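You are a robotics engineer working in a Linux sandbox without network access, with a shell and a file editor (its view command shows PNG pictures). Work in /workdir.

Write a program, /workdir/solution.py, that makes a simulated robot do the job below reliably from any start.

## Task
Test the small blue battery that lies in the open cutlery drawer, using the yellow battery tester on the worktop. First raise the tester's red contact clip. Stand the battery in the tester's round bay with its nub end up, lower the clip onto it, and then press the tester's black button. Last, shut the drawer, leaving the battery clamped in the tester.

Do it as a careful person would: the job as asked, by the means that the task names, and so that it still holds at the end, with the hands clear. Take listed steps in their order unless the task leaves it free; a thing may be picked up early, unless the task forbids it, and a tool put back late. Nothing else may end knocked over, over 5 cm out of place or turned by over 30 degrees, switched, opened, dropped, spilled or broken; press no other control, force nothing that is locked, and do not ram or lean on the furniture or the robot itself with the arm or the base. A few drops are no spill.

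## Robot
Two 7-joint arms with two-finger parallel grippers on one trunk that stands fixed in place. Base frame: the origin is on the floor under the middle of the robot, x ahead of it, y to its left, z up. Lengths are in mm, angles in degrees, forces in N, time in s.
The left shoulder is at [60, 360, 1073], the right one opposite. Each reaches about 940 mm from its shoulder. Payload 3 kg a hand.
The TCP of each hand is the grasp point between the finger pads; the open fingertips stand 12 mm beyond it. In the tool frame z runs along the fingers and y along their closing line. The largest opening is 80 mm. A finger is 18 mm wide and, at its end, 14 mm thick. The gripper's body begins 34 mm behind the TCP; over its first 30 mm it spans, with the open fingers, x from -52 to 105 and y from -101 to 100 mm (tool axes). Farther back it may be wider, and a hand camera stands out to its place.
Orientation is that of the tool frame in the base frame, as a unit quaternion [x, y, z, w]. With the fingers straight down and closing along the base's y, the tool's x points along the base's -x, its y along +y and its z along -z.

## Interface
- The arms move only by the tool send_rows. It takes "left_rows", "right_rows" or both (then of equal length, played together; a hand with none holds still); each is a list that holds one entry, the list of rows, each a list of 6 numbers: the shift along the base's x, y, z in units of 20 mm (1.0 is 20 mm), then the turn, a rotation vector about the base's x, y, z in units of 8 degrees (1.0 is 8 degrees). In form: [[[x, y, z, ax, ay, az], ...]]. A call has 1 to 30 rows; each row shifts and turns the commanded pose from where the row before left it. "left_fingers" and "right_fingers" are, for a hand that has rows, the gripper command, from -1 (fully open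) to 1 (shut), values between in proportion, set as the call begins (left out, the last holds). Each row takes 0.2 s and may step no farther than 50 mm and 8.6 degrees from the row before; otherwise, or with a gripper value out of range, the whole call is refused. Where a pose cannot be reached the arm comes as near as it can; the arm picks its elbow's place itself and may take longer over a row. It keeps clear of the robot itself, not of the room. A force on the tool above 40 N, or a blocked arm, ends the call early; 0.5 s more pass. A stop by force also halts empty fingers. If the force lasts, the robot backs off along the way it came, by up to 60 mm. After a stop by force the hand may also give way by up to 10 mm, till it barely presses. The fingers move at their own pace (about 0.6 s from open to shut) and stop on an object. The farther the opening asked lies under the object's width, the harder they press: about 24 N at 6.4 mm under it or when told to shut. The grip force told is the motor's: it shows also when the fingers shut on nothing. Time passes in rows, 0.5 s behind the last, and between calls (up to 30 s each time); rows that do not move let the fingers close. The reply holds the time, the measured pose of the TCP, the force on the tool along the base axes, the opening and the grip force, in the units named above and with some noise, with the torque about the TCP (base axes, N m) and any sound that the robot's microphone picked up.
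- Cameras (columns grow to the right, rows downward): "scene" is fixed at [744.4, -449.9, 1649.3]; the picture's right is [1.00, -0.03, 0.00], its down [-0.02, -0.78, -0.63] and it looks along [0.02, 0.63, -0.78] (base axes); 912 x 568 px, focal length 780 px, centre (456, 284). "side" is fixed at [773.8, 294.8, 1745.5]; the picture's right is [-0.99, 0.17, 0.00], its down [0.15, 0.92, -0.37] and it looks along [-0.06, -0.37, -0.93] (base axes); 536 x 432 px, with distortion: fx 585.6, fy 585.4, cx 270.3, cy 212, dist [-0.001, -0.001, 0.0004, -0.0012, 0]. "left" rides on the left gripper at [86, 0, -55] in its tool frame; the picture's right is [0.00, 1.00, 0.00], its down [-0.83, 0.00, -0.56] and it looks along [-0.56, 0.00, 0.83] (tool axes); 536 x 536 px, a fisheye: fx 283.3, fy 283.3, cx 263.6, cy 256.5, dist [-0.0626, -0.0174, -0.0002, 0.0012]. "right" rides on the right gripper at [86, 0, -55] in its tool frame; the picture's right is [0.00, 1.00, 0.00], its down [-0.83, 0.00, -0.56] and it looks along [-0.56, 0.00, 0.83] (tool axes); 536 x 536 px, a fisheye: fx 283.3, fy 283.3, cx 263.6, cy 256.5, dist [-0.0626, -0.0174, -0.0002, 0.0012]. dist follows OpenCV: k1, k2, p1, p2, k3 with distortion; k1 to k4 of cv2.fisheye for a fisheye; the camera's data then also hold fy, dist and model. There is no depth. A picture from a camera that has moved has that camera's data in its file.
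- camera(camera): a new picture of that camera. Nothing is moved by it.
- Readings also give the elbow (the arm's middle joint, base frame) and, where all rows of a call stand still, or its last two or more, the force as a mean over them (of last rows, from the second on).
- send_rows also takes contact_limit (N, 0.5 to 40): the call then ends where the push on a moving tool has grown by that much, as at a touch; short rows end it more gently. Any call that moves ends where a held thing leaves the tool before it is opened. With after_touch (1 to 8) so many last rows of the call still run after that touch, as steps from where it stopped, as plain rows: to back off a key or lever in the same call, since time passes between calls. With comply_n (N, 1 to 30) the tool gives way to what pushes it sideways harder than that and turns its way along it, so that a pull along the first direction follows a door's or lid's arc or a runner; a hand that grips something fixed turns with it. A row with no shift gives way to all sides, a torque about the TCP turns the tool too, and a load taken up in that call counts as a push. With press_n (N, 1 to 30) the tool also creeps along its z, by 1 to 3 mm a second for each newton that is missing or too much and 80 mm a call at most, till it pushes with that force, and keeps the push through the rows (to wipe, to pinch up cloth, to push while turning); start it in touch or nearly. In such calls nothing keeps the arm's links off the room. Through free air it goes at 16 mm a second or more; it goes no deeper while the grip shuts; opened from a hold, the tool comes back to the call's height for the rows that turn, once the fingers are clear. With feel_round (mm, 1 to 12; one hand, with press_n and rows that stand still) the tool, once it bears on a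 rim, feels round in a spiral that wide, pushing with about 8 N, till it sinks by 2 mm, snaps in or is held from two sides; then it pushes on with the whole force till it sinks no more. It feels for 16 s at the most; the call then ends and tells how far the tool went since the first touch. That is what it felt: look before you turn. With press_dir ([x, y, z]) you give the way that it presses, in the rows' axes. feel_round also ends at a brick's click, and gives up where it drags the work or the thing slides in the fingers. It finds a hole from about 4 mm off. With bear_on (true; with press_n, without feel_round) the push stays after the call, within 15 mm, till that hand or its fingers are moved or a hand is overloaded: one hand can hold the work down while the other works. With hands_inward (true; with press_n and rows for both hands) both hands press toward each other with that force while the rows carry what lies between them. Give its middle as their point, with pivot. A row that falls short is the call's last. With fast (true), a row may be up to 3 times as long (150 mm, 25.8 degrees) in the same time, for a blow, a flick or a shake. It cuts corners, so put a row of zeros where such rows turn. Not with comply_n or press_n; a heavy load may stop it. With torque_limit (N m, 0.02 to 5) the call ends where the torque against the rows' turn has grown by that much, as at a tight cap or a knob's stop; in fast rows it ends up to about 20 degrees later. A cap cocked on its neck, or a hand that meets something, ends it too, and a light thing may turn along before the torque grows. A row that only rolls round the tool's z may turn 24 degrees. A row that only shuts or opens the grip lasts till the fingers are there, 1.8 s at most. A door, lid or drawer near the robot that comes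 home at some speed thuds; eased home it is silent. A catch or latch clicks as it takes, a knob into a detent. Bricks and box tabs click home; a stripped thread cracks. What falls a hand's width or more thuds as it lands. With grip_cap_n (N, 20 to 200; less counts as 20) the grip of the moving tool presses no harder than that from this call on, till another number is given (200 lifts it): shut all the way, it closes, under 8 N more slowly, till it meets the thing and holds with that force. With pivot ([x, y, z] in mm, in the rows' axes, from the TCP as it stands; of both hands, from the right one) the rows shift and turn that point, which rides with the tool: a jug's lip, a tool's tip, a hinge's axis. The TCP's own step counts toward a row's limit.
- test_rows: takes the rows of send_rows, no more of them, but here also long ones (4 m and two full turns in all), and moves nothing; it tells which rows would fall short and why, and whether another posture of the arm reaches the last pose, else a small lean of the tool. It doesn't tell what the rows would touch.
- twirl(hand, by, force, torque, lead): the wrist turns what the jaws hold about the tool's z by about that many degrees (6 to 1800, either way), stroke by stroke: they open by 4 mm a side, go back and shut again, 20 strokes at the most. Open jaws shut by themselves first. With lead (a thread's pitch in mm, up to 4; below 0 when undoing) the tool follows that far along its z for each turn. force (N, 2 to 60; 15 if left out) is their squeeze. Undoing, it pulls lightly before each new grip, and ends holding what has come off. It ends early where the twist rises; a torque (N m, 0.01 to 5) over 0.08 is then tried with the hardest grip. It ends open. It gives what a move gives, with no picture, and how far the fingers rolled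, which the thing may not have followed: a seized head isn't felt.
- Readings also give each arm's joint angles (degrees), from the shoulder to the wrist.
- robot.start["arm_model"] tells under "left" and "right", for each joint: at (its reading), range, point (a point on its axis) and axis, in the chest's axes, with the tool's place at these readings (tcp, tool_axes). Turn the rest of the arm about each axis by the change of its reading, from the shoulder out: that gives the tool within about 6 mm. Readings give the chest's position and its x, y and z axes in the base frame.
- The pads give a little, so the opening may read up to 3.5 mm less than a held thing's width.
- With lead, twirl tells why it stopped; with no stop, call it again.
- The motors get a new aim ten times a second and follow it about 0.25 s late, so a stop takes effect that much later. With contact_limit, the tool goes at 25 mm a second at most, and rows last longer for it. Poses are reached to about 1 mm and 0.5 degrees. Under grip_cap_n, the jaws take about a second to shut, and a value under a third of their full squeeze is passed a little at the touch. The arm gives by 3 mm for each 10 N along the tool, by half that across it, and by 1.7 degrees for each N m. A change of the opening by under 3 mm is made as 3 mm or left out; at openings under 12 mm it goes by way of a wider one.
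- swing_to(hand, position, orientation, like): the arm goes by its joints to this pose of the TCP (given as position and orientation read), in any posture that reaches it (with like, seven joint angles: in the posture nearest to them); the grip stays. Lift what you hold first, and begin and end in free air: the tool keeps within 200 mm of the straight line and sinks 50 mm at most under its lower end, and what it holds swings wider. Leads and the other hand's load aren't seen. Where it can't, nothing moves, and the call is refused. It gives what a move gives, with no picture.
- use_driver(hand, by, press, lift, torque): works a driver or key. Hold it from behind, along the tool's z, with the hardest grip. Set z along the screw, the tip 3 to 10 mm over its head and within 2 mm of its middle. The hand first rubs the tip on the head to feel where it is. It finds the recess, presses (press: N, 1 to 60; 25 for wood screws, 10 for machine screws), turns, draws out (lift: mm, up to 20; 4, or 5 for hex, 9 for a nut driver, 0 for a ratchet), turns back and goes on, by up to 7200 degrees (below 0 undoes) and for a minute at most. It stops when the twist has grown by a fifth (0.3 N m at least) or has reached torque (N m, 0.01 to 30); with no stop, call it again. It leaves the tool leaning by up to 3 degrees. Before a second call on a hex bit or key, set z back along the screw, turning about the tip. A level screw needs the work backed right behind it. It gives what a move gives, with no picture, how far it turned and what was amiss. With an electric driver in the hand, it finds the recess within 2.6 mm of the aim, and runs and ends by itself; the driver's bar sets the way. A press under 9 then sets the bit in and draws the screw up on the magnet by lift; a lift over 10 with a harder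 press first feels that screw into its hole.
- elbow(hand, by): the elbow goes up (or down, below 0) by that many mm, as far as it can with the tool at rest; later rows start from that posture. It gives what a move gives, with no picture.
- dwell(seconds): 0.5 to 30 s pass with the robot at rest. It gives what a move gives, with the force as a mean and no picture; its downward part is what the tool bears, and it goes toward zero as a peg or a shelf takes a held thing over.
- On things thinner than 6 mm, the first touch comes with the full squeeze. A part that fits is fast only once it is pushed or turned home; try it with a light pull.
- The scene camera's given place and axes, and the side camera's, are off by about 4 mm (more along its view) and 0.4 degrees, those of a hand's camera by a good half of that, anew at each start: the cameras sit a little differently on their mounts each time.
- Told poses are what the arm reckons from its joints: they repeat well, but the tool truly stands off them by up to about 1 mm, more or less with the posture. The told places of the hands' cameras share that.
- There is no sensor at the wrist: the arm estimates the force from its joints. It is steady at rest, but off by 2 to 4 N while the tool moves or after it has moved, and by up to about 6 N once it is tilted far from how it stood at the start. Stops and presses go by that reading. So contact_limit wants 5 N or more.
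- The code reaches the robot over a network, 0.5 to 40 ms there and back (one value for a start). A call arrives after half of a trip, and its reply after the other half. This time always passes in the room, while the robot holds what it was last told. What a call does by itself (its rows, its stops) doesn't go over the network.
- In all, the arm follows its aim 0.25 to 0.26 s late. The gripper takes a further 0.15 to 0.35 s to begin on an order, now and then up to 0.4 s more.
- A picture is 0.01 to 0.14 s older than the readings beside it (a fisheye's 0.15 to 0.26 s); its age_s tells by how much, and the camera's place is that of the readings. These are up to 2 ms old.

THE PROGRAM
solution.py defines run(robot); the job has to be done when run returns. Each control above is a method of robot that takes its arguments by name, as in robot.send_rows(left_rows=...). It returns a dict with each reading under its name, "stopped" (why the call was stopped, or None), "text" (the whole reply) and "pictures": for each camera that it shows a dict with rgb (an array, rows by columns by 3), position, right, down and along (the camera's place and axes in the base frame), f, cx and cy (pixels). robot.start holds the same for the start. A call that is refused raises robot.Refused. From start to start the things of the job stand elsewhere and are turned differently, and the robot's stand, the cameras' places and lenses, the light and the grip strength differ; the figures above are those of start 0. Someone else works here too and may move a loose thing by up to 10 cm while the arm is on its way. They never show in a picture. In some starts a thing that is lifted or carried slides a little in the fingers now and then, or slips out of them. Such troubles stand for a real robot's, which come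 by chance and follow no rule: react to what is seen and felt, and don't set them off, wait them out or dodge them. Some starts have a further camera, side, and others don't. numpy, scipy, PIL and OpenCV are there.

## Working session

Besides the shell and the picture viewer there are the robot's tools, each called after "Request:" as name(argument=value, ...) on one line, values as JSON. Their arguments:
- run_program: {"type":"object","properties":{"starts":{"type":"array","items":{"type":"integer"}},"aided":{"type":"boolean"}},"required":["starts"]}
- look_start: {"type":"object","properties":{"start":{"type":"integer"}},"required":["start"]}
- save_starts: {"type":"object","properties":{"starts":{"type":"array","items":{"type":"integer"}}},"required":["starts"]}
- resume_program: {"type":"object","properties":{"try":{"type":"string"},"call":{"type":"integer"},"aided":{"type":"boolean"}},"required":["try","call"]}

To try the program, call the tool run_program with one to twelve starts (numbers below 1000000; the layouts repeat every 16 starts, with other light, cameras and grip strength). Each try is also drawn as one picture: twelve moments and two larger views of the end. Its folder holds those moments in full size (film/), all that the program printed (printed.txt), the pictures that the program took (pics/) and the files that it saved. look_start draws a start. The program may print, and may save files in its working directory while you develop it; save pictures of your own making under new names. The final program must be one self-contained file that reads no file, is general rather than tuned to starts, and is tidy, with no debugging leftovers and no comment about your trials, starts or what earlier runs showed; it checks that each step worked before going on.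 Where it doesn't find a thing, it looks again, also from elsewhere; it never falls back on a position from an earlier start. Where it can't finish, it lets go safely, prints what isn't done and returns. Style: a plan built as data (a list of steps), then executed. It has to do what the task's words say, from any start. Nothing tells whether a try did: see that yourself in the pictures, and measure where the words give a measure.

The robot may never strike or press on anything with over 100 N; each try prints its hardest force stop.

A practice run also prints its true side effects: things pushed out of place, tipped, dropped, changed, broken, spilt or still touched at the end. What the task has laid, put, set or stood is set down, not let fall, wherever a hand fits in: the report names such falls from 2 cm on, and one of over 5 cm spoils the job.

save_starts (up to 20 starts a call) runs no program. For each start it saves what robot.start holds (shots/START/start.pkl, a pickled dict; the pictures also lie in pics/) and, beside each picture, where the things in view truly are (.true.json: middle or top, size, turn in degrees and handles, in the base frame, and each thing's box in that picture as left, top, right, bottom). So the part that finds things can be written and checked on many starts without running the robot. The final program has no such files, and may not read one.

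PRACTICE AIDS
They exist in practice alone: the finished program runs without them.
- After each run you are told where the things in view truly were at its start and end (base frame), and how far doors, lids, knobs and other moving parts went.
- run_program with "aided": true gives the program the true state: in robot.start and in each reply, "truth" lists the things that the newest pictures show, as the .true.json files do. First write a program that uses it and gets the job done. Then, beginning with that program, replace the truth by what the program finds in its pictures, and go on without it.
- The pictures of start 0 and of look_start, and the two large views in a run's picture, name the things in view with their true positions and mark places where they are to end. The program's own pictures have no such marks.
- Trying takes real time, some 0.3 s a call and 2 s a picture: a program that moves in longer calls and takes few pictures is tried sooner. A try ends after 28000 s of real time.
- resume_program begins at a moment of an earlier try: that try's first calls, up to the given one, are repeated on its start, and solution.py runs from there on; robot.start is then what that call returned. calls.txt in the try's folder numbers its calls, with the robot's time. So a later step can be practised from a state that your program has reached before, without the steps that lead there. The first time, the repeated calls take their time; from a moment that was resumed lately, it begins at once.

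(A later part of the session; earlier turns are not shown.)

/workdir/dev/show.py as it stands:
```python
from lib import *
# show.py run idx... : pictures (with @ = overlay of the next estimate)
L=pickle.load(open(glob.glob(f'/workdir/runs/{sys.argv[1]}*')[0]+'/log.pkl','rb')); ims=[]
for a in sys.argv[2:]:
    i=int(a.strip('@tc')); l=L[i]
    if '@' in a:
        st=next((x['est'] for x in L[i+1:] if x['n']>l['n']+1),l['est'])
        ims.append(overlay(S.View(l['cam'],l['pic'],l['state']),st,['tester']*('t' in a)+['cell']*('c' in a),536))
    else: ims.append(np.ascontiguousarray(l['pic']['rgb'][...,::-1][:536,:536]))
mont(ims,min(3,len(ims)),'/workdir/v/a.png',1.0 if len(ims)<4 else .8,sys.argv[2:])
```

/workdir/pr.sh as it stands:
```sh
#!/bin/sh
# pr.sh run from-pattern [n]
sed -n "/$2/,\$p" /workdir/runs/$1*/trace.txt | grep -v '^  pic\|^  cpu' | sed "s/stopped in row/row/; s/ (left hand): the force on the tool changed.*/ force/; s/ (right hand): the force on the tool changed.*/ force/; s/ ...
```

```bash
cd /workdir; ./pr.sh 009 '^== 3' 110
```

```text
== 3 lay the battery handy (call 33)
 c34 t52.7 l n29 p[586.2 -70. 836.3] h-202 l-14 F[0.9, -0.9, 1.7] w79.8 J[17 51 29 80 -19 67 -153] 
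 c35 t55.2 l n6 {f0.35} p[586.2 -70. 836.1] h-202 l-14 F[0.3, -0.9, 1.1] w26.2 J[17 51 28 80 -19 67 -153] 
 fit cell [576.8 -65.7 784.8] nub 159 rise 0 [err [-0.2 0.3 -0.2]] {'cell': 0.83}
 c38 t58.5 l n8 {cl 7.0} p[576.6 -65.8 798.9] h-201 l-14 F[1.8, -0.3, 1.9] w26.2 J[17 53 28 83 -20 63 -152] 
 c39 t61.0 l n13 {cl 6.0} p[576.9 -65.9 792.3] h-202 l-14 F[1.5, 0.1, 2.8] w26.2 J[18 54 28 82 -21 63 -152] STOP row 10 force
 c40 t61.7 l n1 p[576.7 -65.9 793.1] h-202 l-14 F[0.4, 0.0, 2.1] w26.2 J[17 54 28 82 -20 63 -153] 
 c41 t63.8 l n6 {f1.0} p[576.8 -65.7 793.1] h-202 l-14 F[0.6, 0.1, 2.1] w12.9 J[17 54 28 82 -20 63 -153] 
 c42 t64.9 l n3 p[582. -68.4 821. ] h-202 l-14 F[1.5, -0.7, 0.8] w12.9 J[17 52 28 81 -20 66 -153] 
 c43 t66.6 l n3 p[582.3 -67.7 871.2] h-202 l-14 F[1.4, -0.4, -0.2] w12.9 J[16 48 30 82 -18 70 -153] 
 c44 t73.2 l n30 p[615.9 -74.6 871.6] h8 l-14 F[0.5, 0.8, -0.5] w12.9 J[60 40 -23 98 6 36 46] 
 c45 t76.0 l n11 p[626.6 -73.9 870.7] h85 l-14 F[-0.2, -0.6, 0.4] w12.9 J[64 54 -35 75 18 67 116] 
 c46 t77.1 l n3 p[627.2 -73.2 813.8] h85 l-14 F[0.4, -0.2, 0.6] w12.9 J[64 59 -35 75 21 62 116] 
 c47 t81.0 l n19 {cl 6.0} p[627.2 -74.4 793.8] h85 l-14 F[1.0, -0.2, 1.9] w12.9 J[64 61 -34 74 21 61 116] STOP row 17 force
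 c48 t81.8 l n1 p[627.2 -74.4 793.8] h85 l-14 F[0.9, -0.2, 1.9] w12.9 J[64 61 -34 74 21 61 116] 
 c49 t83.7 l n6 {f0.35} p[627.3 -74.4 793.8] h85 l-14 F[1.1, 0.2, 0.7] w25.8 J[63 61 -34 74 21 61 116] 
 c50 t85.0 l n4 p[626.7 -73.6 832.3] h85 l-14 F[1.2, -0.8, -0.1] w25.8 J[65 57 -35 76 20 63 116] 
== 4 take the battery by its nub end (call 50)
 c51 t87.4 l n9 p[630.8 -28.3 826.4] h85 l45 F[1.3, -1.4, 0.8] w25.8 J[32 42 -4 100 73 45 56] 
 fit cell [627. -74.5 784.9] nub 85 rise 0 [err [-0. 0.5 -0.1]] {'cell': 0.97}
 c54 t90.9 l n9 {cl 7.0} p[628.1 -59.4 798.1] h85 l45 F[-0.1, -0.5, 1.6] w25.8 J[33 47 -3 95 75 43 56] 
 c55 t93.3 l n11 {cl 6.0} p[628.2 -59.1 793.4] h85 l45 F[0.4, -0.1, 2.6] w25.8 J[33 47 -2 95 75 43 56] STOP row 9 force
 c56 t94.0 l n1 p[628.2 -59.2 793.4] h85 l45 F[0.5, -0.4, 2.2] w25.8 J[33 47 -2 95 75 43 56] 
 c57 t96.1 l n6 {f1.0} p[627.9 -59.4 794.2] h85 l45 F[0.3, -0.4, 0.9] w12.9 J[33 47 -2 95 76 42 55] 
 c58 t97.2 l n3 p[630.1 -41.9 815.1] h85 l45 F[0.2, -0.2, 1.2] w12.9 J[32 44 -3 98 74 44 57] 
== 5 stand the battery in the bay (call 58)
 c59 t99.3 l n7 p[630. -41.5 1015.8] h85 l45 F[0.9, 0.3, 1.3] w12.9 J[34 23 -7 102 59 52 76] 
 c60 t105.0 l n25 p[792.8 48. 1016. ] h-60 l-45 F[-0.5, -1.2, 0.7] w12.9 J[-1 38 28 89 30 24 -68] 
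 fit tester [804.6 26.6 909.8 30. ] clip 88 [err [-0.4 0.6 -0.2 -0. ] clip 100.7] {'tester': 0.6}
 fit tester [804.6 26.6 909.8 29.9] clip 99 [err [-0.4 0.6 -0.2 -0.1] clip 100.7] cell [796.6 40.9 1000.6] nub 110 rise 88 [err [-0.4 0.9 -0.4]] foot [0.1 15.4 65.8] {'tester': 0.67, 'cell': 0.91}
 c64 t108.9 r n6 {f1.0} p[559.8 -339.8 1180.1] h0 l0 F[1.5, 0.7, 0.1] w0.0 J[2 -11 1 115 0 76 2] 
 c65 t112.1 r n13 p[705.3 -31.1 1031. ] h30 l-48 F[1.3, 1.5, -2.1] w0.0 J[17 22 9 116 -9 -6 4] 
 fit tester [804.6 26.6 909.8 29.9] clip 99 [err [-0.4 0.6 -0.2 -0.1] clip 100.7] rm[0.7 -1.4 0.7] {'tester': 0.71, 'clip': 0.45}
 c68 t114.8 l n5 p[801.1 33.2 1004.1] h-60 l-43 F[-0.2, -0.5, 0.2] w12.9 J[2 41 25 85 27 27 -64] 
 fit tester [804.5 26.4 909.8 30. ] clip 100 [err [-0.5 0.4 -0.2 0. ] clip 100.7] cell [804. 27. 988.9] nub -31 rise 89 [err [-1. 1. -0.1]] foot [-0.4 1.3 54. ] rm[0.5 -1.5 0.7] {'tester': 0.66, 'clip': 0.68, '
 c72 t116.8 l n1 p[801.9 32.8 1001.9] h-60 l-44 F[-1.1, -1.0, 1.6] w12.9 J[2 42 26 85 28 26 -65] 
 fit tester [804.5 26.5 909.8 30. ] clip 101 [err [-0.5 0.5 -0.2 -0. ] clip 100.7] cell [805.3 26.3 986.1] nub -11 rise 89 [err [-0.7 1.3 0.1]] foot [0.4 -0.4 51.3] rm[0.5 -1.4 0.7] {'tester': 0.64, 'clip': 0.6
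 c76 t118.9 l n1 p[800.6 33. 1001.6] h-60 l-45 F[-1.3, -0.5, 1.2] w12.9 J[1 41 27 86 28 24 -66] 
 fit tester [804.6 26.4 909.8 29.9] clip 100 [err [-0.4 0.4 -0.2 -0.1] clip 100.7] cell [804.1 26.9 986.1] nub 39 rise 90 [err [-0.9 0.9 0.1]] foot [-0.3 0.7 51.2] rm[0.4 -1.3 0.7] {'tester': 0.66, 'clip': 0.62
 c80 t120.9 l n1 p[801.8 32.4 1001.6] h-60 l-45 F[-0.4, -0.9, 0.5] w12.9 J[1 42 27 85 28 25 -66] 
 fit tester [804.3 26.7 909.8 29.9] clip 101 [err [-0.7 0.7 -0.2 -0.1] clip 100.7] cell [804.8 26.3 985.7] nub 33 rise 90 [err [-1.2 1.3 -0.3]] foot [0.1 -0.7 50.9] rm[0.6 -1.4 0.7] {'tester': 0.64, 'clip': 0.7
 c84 t123.0 l n1 p[801.8 33.6 1002.5] h-60 l-44 F[0.3, -0.3, 0.3] w12.9 J[1 41 27 85 28 25 -65] 
 fit tester [804.2 26.5 909.8 29.9] clip 101 [err [-0.8 0.5 -0.2 -0.1] clip 100.7] cell [804.7 27.1 987. ] nub 24 rise 89 [err [-1.3 1.1 -0. ]] foot [0.4 0.3 52.2] rm[0.6 -1.4 0.6] {'tester': 0.66, 'clip': 0.66
 c88 t130.3 l n27 {cl 6.0} p[801.7 33.8 980.7] h-60 l-45 F[-0.3, -1.3, 1.3] w12.9 J[2 43 26 86 31 23 -69] STOP row 27 force
 c89 t132.2 l n6 {f0.35} p[801.7 33.7 980.7] h-60 l-45 F[-0.3, -1.6, 0.8] w26.2 J[2 43 26 86 31 23 -69] 
 c90 t133.7 l n5 p[778.7 72. 1000.3] h-60 l-45 F[0.5, -0.5, 0.9] w26.2 J[-4 36 30 95 35 23 -73] 
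 fit tester [804.6 26.1 909.8 29.8] clip 100 [err [-0.4 0.1 -0.2 -0.2] clip 100.7] cell [805. 26.9 964.8] nub 95 rise 90 [err [-1. 0.9 -0.2]] foot [0.7 0.3 30. ] rm[0.2 -1.4 0.6] {'tester': 0.66, 'clip': 0.71, 
== 6 lower the clip (call 93)
 c94 t136.8 l n5 p[778.8 72.8 1180.2] h-60 l-44 F[0.1, -0.9, 0.2] w26.2 J[-3 25 26 84 27 42 -57] 
 c95 t139.6 l n11 p[559.6 300.2 1180.1] h-0 l-0 F[1.3, -1.8, 1.0] w26.2 J[-5 -11 11 115 2 76 5] 
 c96 t141.1 r n5 p[832.4 -22. 1065.5] h30 l-50 F[0.1, 2.6, -0.7] w0.0 J[10 40 16 84 -9 8 -4] 
 fit tester [802.1 26.2 909.8 30.2] clip 101 [err [-2.9 0.2 -0.2 0.2] clip 100.7] {'tester': 0.49, 'clip': 0.7}
 fit tester [802.1 26.1 909.8 30.3] clip 101 [err [-2.9 0.1 -0.2 0.3] clip 100.7] {'tester': 0.5, 'clip': 0.7}
Could not lower the clip: the tester was not seen.
== 6 lower the clip (call 98)
 c99 t143.2 r n1 p[833.5 -21.6 1065.1] h30 l-50 F[-0.3, 0.8, -1.5] w0.0 J[10 40 16 84 -9 8 -4] 
 fit tester [802.3 26.2 909.8 30.2] clip 101 [err [-2.7 0.2 -0.2 0.2] clip 100.7] {'tester': 0.54, 'clip': 0.67}
 c102 t145.9 r n5 p[830.9 -22.1 1020.2] h30 l-50 F[0.0, 2.1, 2.0] w0.0 J[11 43 14 86 -10 3 -3] 
 c103 t150.9 r n22 {cl 10.0} p[803.5 24.9 1015.3] h31 l-50 F[3.2, 2.1, -0.7] w0.0 J[19 42 9 87 -10 2 3] 
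 c104 t153.4 r n11 {cl 6.0} p[803.9 24.4 1010.9] h30 l-50 F[1.9, 2.2, -0.9] w0.0 J[20 42 8 87 -10 1 3] STOP row 10 force
 c105 t154.5 r n3 p[803.3 25.1 1035.5] h30 l-50 F[2.6, 1.8, -2.7] w0.0 J[20 40 8 87 -10 4 3] 
 c106 t155.9 r n4 p[703.6 -31.9 1030.2] h30 l-48 F[2.7, 1.8, -1.8] w0.0 J[17 22 9 117 -10 -6 4] 
 fit tester [804.2 26.3 909.8 29.2] clip 1 [err [-0.8 0.3 -0.2 -0.8] clip 2.2] {'tester': 0.72, 'clip': 0.62}
 fit tester [804.2 26.3 909.8 29.1] clip 1 [err [-0.8 0.3 -0.2 -0.9] clip 2.2] cell [803.9 26.6 965.4] nub -119 rise 89 [err [-2.1 0.6 0.4]] foot [0.4 0.8 30.5] {'tester': 0.72, 'clip': 0.62, 'cell': 0.76}
== 7 press the button (call 108)
 c109 t159.4 l n6 {f1.0} p[559.8 299.9 1180.3] h-0 l-0 F[0.5, -1.7, 1.1] w0.0 J[-5 -11 11 115 2 76 5] 
 c110 t164.0 l n19 p[775. 79.5 990.5] h119 l45 F[-0.4, 0.9, 0.7] w0.0 J[5 33 17 95 50 28 96] 
 fit tester [804.9 26. 909.8 30.2] clip 3 [err [-0.1 -0. -0.2 0.2] clip 2.2] {'tester': 0.83, 'clip': 0.92}
 needle -42.0 0.0 -0.0
 c113 t166.4 l n4 p[783.3 62. 961. ] h120 l45 F[-1.3, -0.3, 2.2] w0.0 J[7 38 17 92 50 24 96] 
 c114 t169.4 l n12 {cl 9.0} p[784.6 62.5 954.1] h120 l45 F[-2.3, -0.1, 9.7] w0.0 J[8 39 16 91 50 24 96] ['heard: click, click']
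 c115 t170.1 l n1 p[783.4 61.4 956. ] h121 l45 F[-0.4, -0.4, 2.1] w0.0 J[7 39 17 91 50 24 96] 
 c116 t171.4 l n4 p[774.3 79.2 989.3] h120 l45 F[1.4, -1.3, 0.3] w0.0 J[6 33 16 95 50 26 96] 
Could not press the button: the check afterwards failed.
== 6 lower the clip (call 116)
 c117 t175.9 l n19 p[559.6 300.3 1179.5] h-0 l0 F[1.6, -0.6, 0.6] w0.0 J[-4 -11 10 115 2 76 5] 
 c118 t177.5 r n5 p[833.9 -22. 1065.8] h30 l-50 F[2.0, 1.8, -1.0] w0.0 J[10 40 17 84 -10 8 -4] 
 fit tester [802.7 25.5 909.8 30.3] clip 3 [err [-2.3 0.5 -0.2 0.3] clip 2.2] {'tester': 0.48, 'clip': 0.61}
 fit tester [802.7 25.5 909.8 30.4] clip 3 [err [-2.3 0.5 -0.2 0.4] clip 2.2] {'tester': 0.48, 'clip': 0.61}
Could not lower the clip: the tester was not seen.
== 6 lower the clip (call 120)
 c121 t179.6 r n1 p[833.8 -21.9 1066.1] h30 l-50 F[1.5, 2.7, -2.7] w0.0 J[10 40 17 84 -10 8 -4] 
 fit tester [802.7 25.8 909.8 30.4] clip 2 [err [-2.3 0.8 -0.2 0.4] clip 2.2] {'tester': 0.53, 'clip': 0.52}
 c124 t182.3 r n5 p[830.7 -22.5 1020.4] h30 l-50 F[0.5, 1.7, -0.9] w0.0 J[10 43 16 86 -10 3 -3] 
 c125 t187.3 r n22 {cl 10.0} p[804.7 24.9 1014.9] h30 l-50 F[2.0, 2.1, 0.1] w0.0 J[19 42 9 87 -11 2 3] 
 c126 t189.9 r n11 {cl 6.0} p[803.3 24.9 1010.6] h30 l-50 F[2.8, 2.1, 1.5] w0.0 J[20 42 8 87 -11 1 4] STOP row 11 force
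 c127 t191.0 r n3 p[803.8 24.4 1035.7] h30 l-50 F[1.6, 0.8, -3.1] w0.0 J[19 40 9 87 -10 3 3] 
 c128 t192.6 r n4 p[704.2 -32.4 1030.5] h30 l-48 F[2.8, 2.5, -1.6] w0.0 J[15 22 11 116 -10 -6 4] 
 fit tester [804.8 25.7 909.8 29.5] clip 2 [err [-0.2 0.7 -0.2 -0.5] clip 2.2] {'tester': 0.69, 'clip': 0.61}
 fit tester [804.9 25.7 909.8 29.4] clip 2 [err [-0.1 0.7 -0.2 -0.6] clip 2.2] cell [804.3 25.9 965.8] nub -157 rise 87 [err [-1.7 0.9 0.8]] foot [0.9 0.3 31. ] {'tester': 0.7, 'clip': 0.61, 'cell': 0.77}
== 7 press the button (call 130)
 c131 t198.2 l n19 p[774.6 79.5 990. ] h120 l45 F[-0.6, -0.3, 1.6] w0.0 J[6 33 16 95 51 28 96] 
 fit tester [805.1 25.3 909.8 30.4] clip 4 [err [0.1 0.3 -0.2 0.4] clip 2.2] {'tester': 0.85, 'clip': 0.81}
 needle -42.0 0.2 -0.0
 c134 t200.7 l n4 p[783.5 61.8 960.9] h120 l45 F[-1.2, -0.4, 0.9] w0.0 J[8 38 16 91 51 24 95] 
 c135 t204.0 l n12 {cl 9.0} p[783.7 61.3 954.7] h120 l45 F[0.1, -1.7, 3.9] w0.0 J[8 39 16 91 51 24 95] STOP row 12 force
 needle -123.0 86.8 1.6
 c138 t205.8 l n1 p[783.8 61.5 959.7] h120 l45 F[-0.2, -1.0, 0.9] w0.0 J[8 38 16 91 51 25 96] 
 c139 t207.3 l n4 p[774. 78.2 990.9] h121 l45 F[-0.1, -0.8, 0.5] w0.0 J[7 33 15 95 51 26 97] 
== 8 shut the drawer (call 139)
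 c140 t209.9 r n10 p[559.5 -339.7 1180.6] h0 l-0 F[0.3, 1.4, -0.7] w0.0 J[-1 -12 3 115 1 76 2] 
 c141 t214.9 l n21 p[440. -43.9 990.2] h-0 l-30 F[-0.7, -1.1, -0.3] w0.0 J[36 2 13 134 -47 32 87] 
 c142 t216.4 l n5 p[440.8 -43.9 846.5] h0 l-30 F[-1.0, -0.3, 0.1] w0.0 J[39 21 8 130 -75 25 114] 
 c143 t223.0 l n30 p[711.8 -44.2 837.2] h-0 l-64 F[-4.8, -0.6, -1.5] w0.0 J[84 81 -68 98 -26 -11 105] 
 c144 t223.9 l n2 p[727. -43.8 836.7] h0 l-66 F[-5.7, -0.1, 0.2] w0.0 J[83 84 -70 95 -24 -10 107] 
 c145 t227.5 l n15 {cl 12.0} p[765.2 -43.6 835.8] h-0 l-68 F[-2.0, -1.2, 0.1] w0.0 J[77 89 -69 87 -11 -9 95] STOP row 15 force
 c146 t229.4 l n7 p[705.3 -44.2 835.7] h-0 l-68 F[0.8, -1.1, -0.1] w0.0 J[88 88 -70 101 -8 -12 96] 
== 9 take the hands away (call 146)
 c147 t232.8 l n13 p[558.8 300.5 1180.4] h-0 l0 F[0.4, -0.2, 1.3] w0.0 J[56 -15 -43 114 -11 77 15] 
Done.
```

```bash
cd /workdir; grep -n "^  pic\|^==" runs/009_start3/trace.txt | sed -n '16,60p' | awk '{printf "%s %s %s; ",$2,$3,$4}'; cd dev; python3 show.py 009 16@tc 17@tc 28@t 30@tc 28 36
```

```text
pic 11 left; 4 take the; pic 12 left; 5 stand the; pic 13 left; pic 14 left; pic 15 right; pic 16 left; pic 17 right; pic 18 left; pic 19 right; pic 20 left; pic 21 right; pic 22 left; pic 23 right; pic 24 left; pic 25 right; pic 26 left; pic 27 right; 6 lower the; pic 28 right; 6 lower the; pic 29 right; pic 30 right; 7 press the; pic 31 left; 6 lower the; pic 32 right; 6 lower the; pic 33 right; pic 34 right; 7 press the; pic 35 left; pic 36 left; 8 shut the; 9 take the; 
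```

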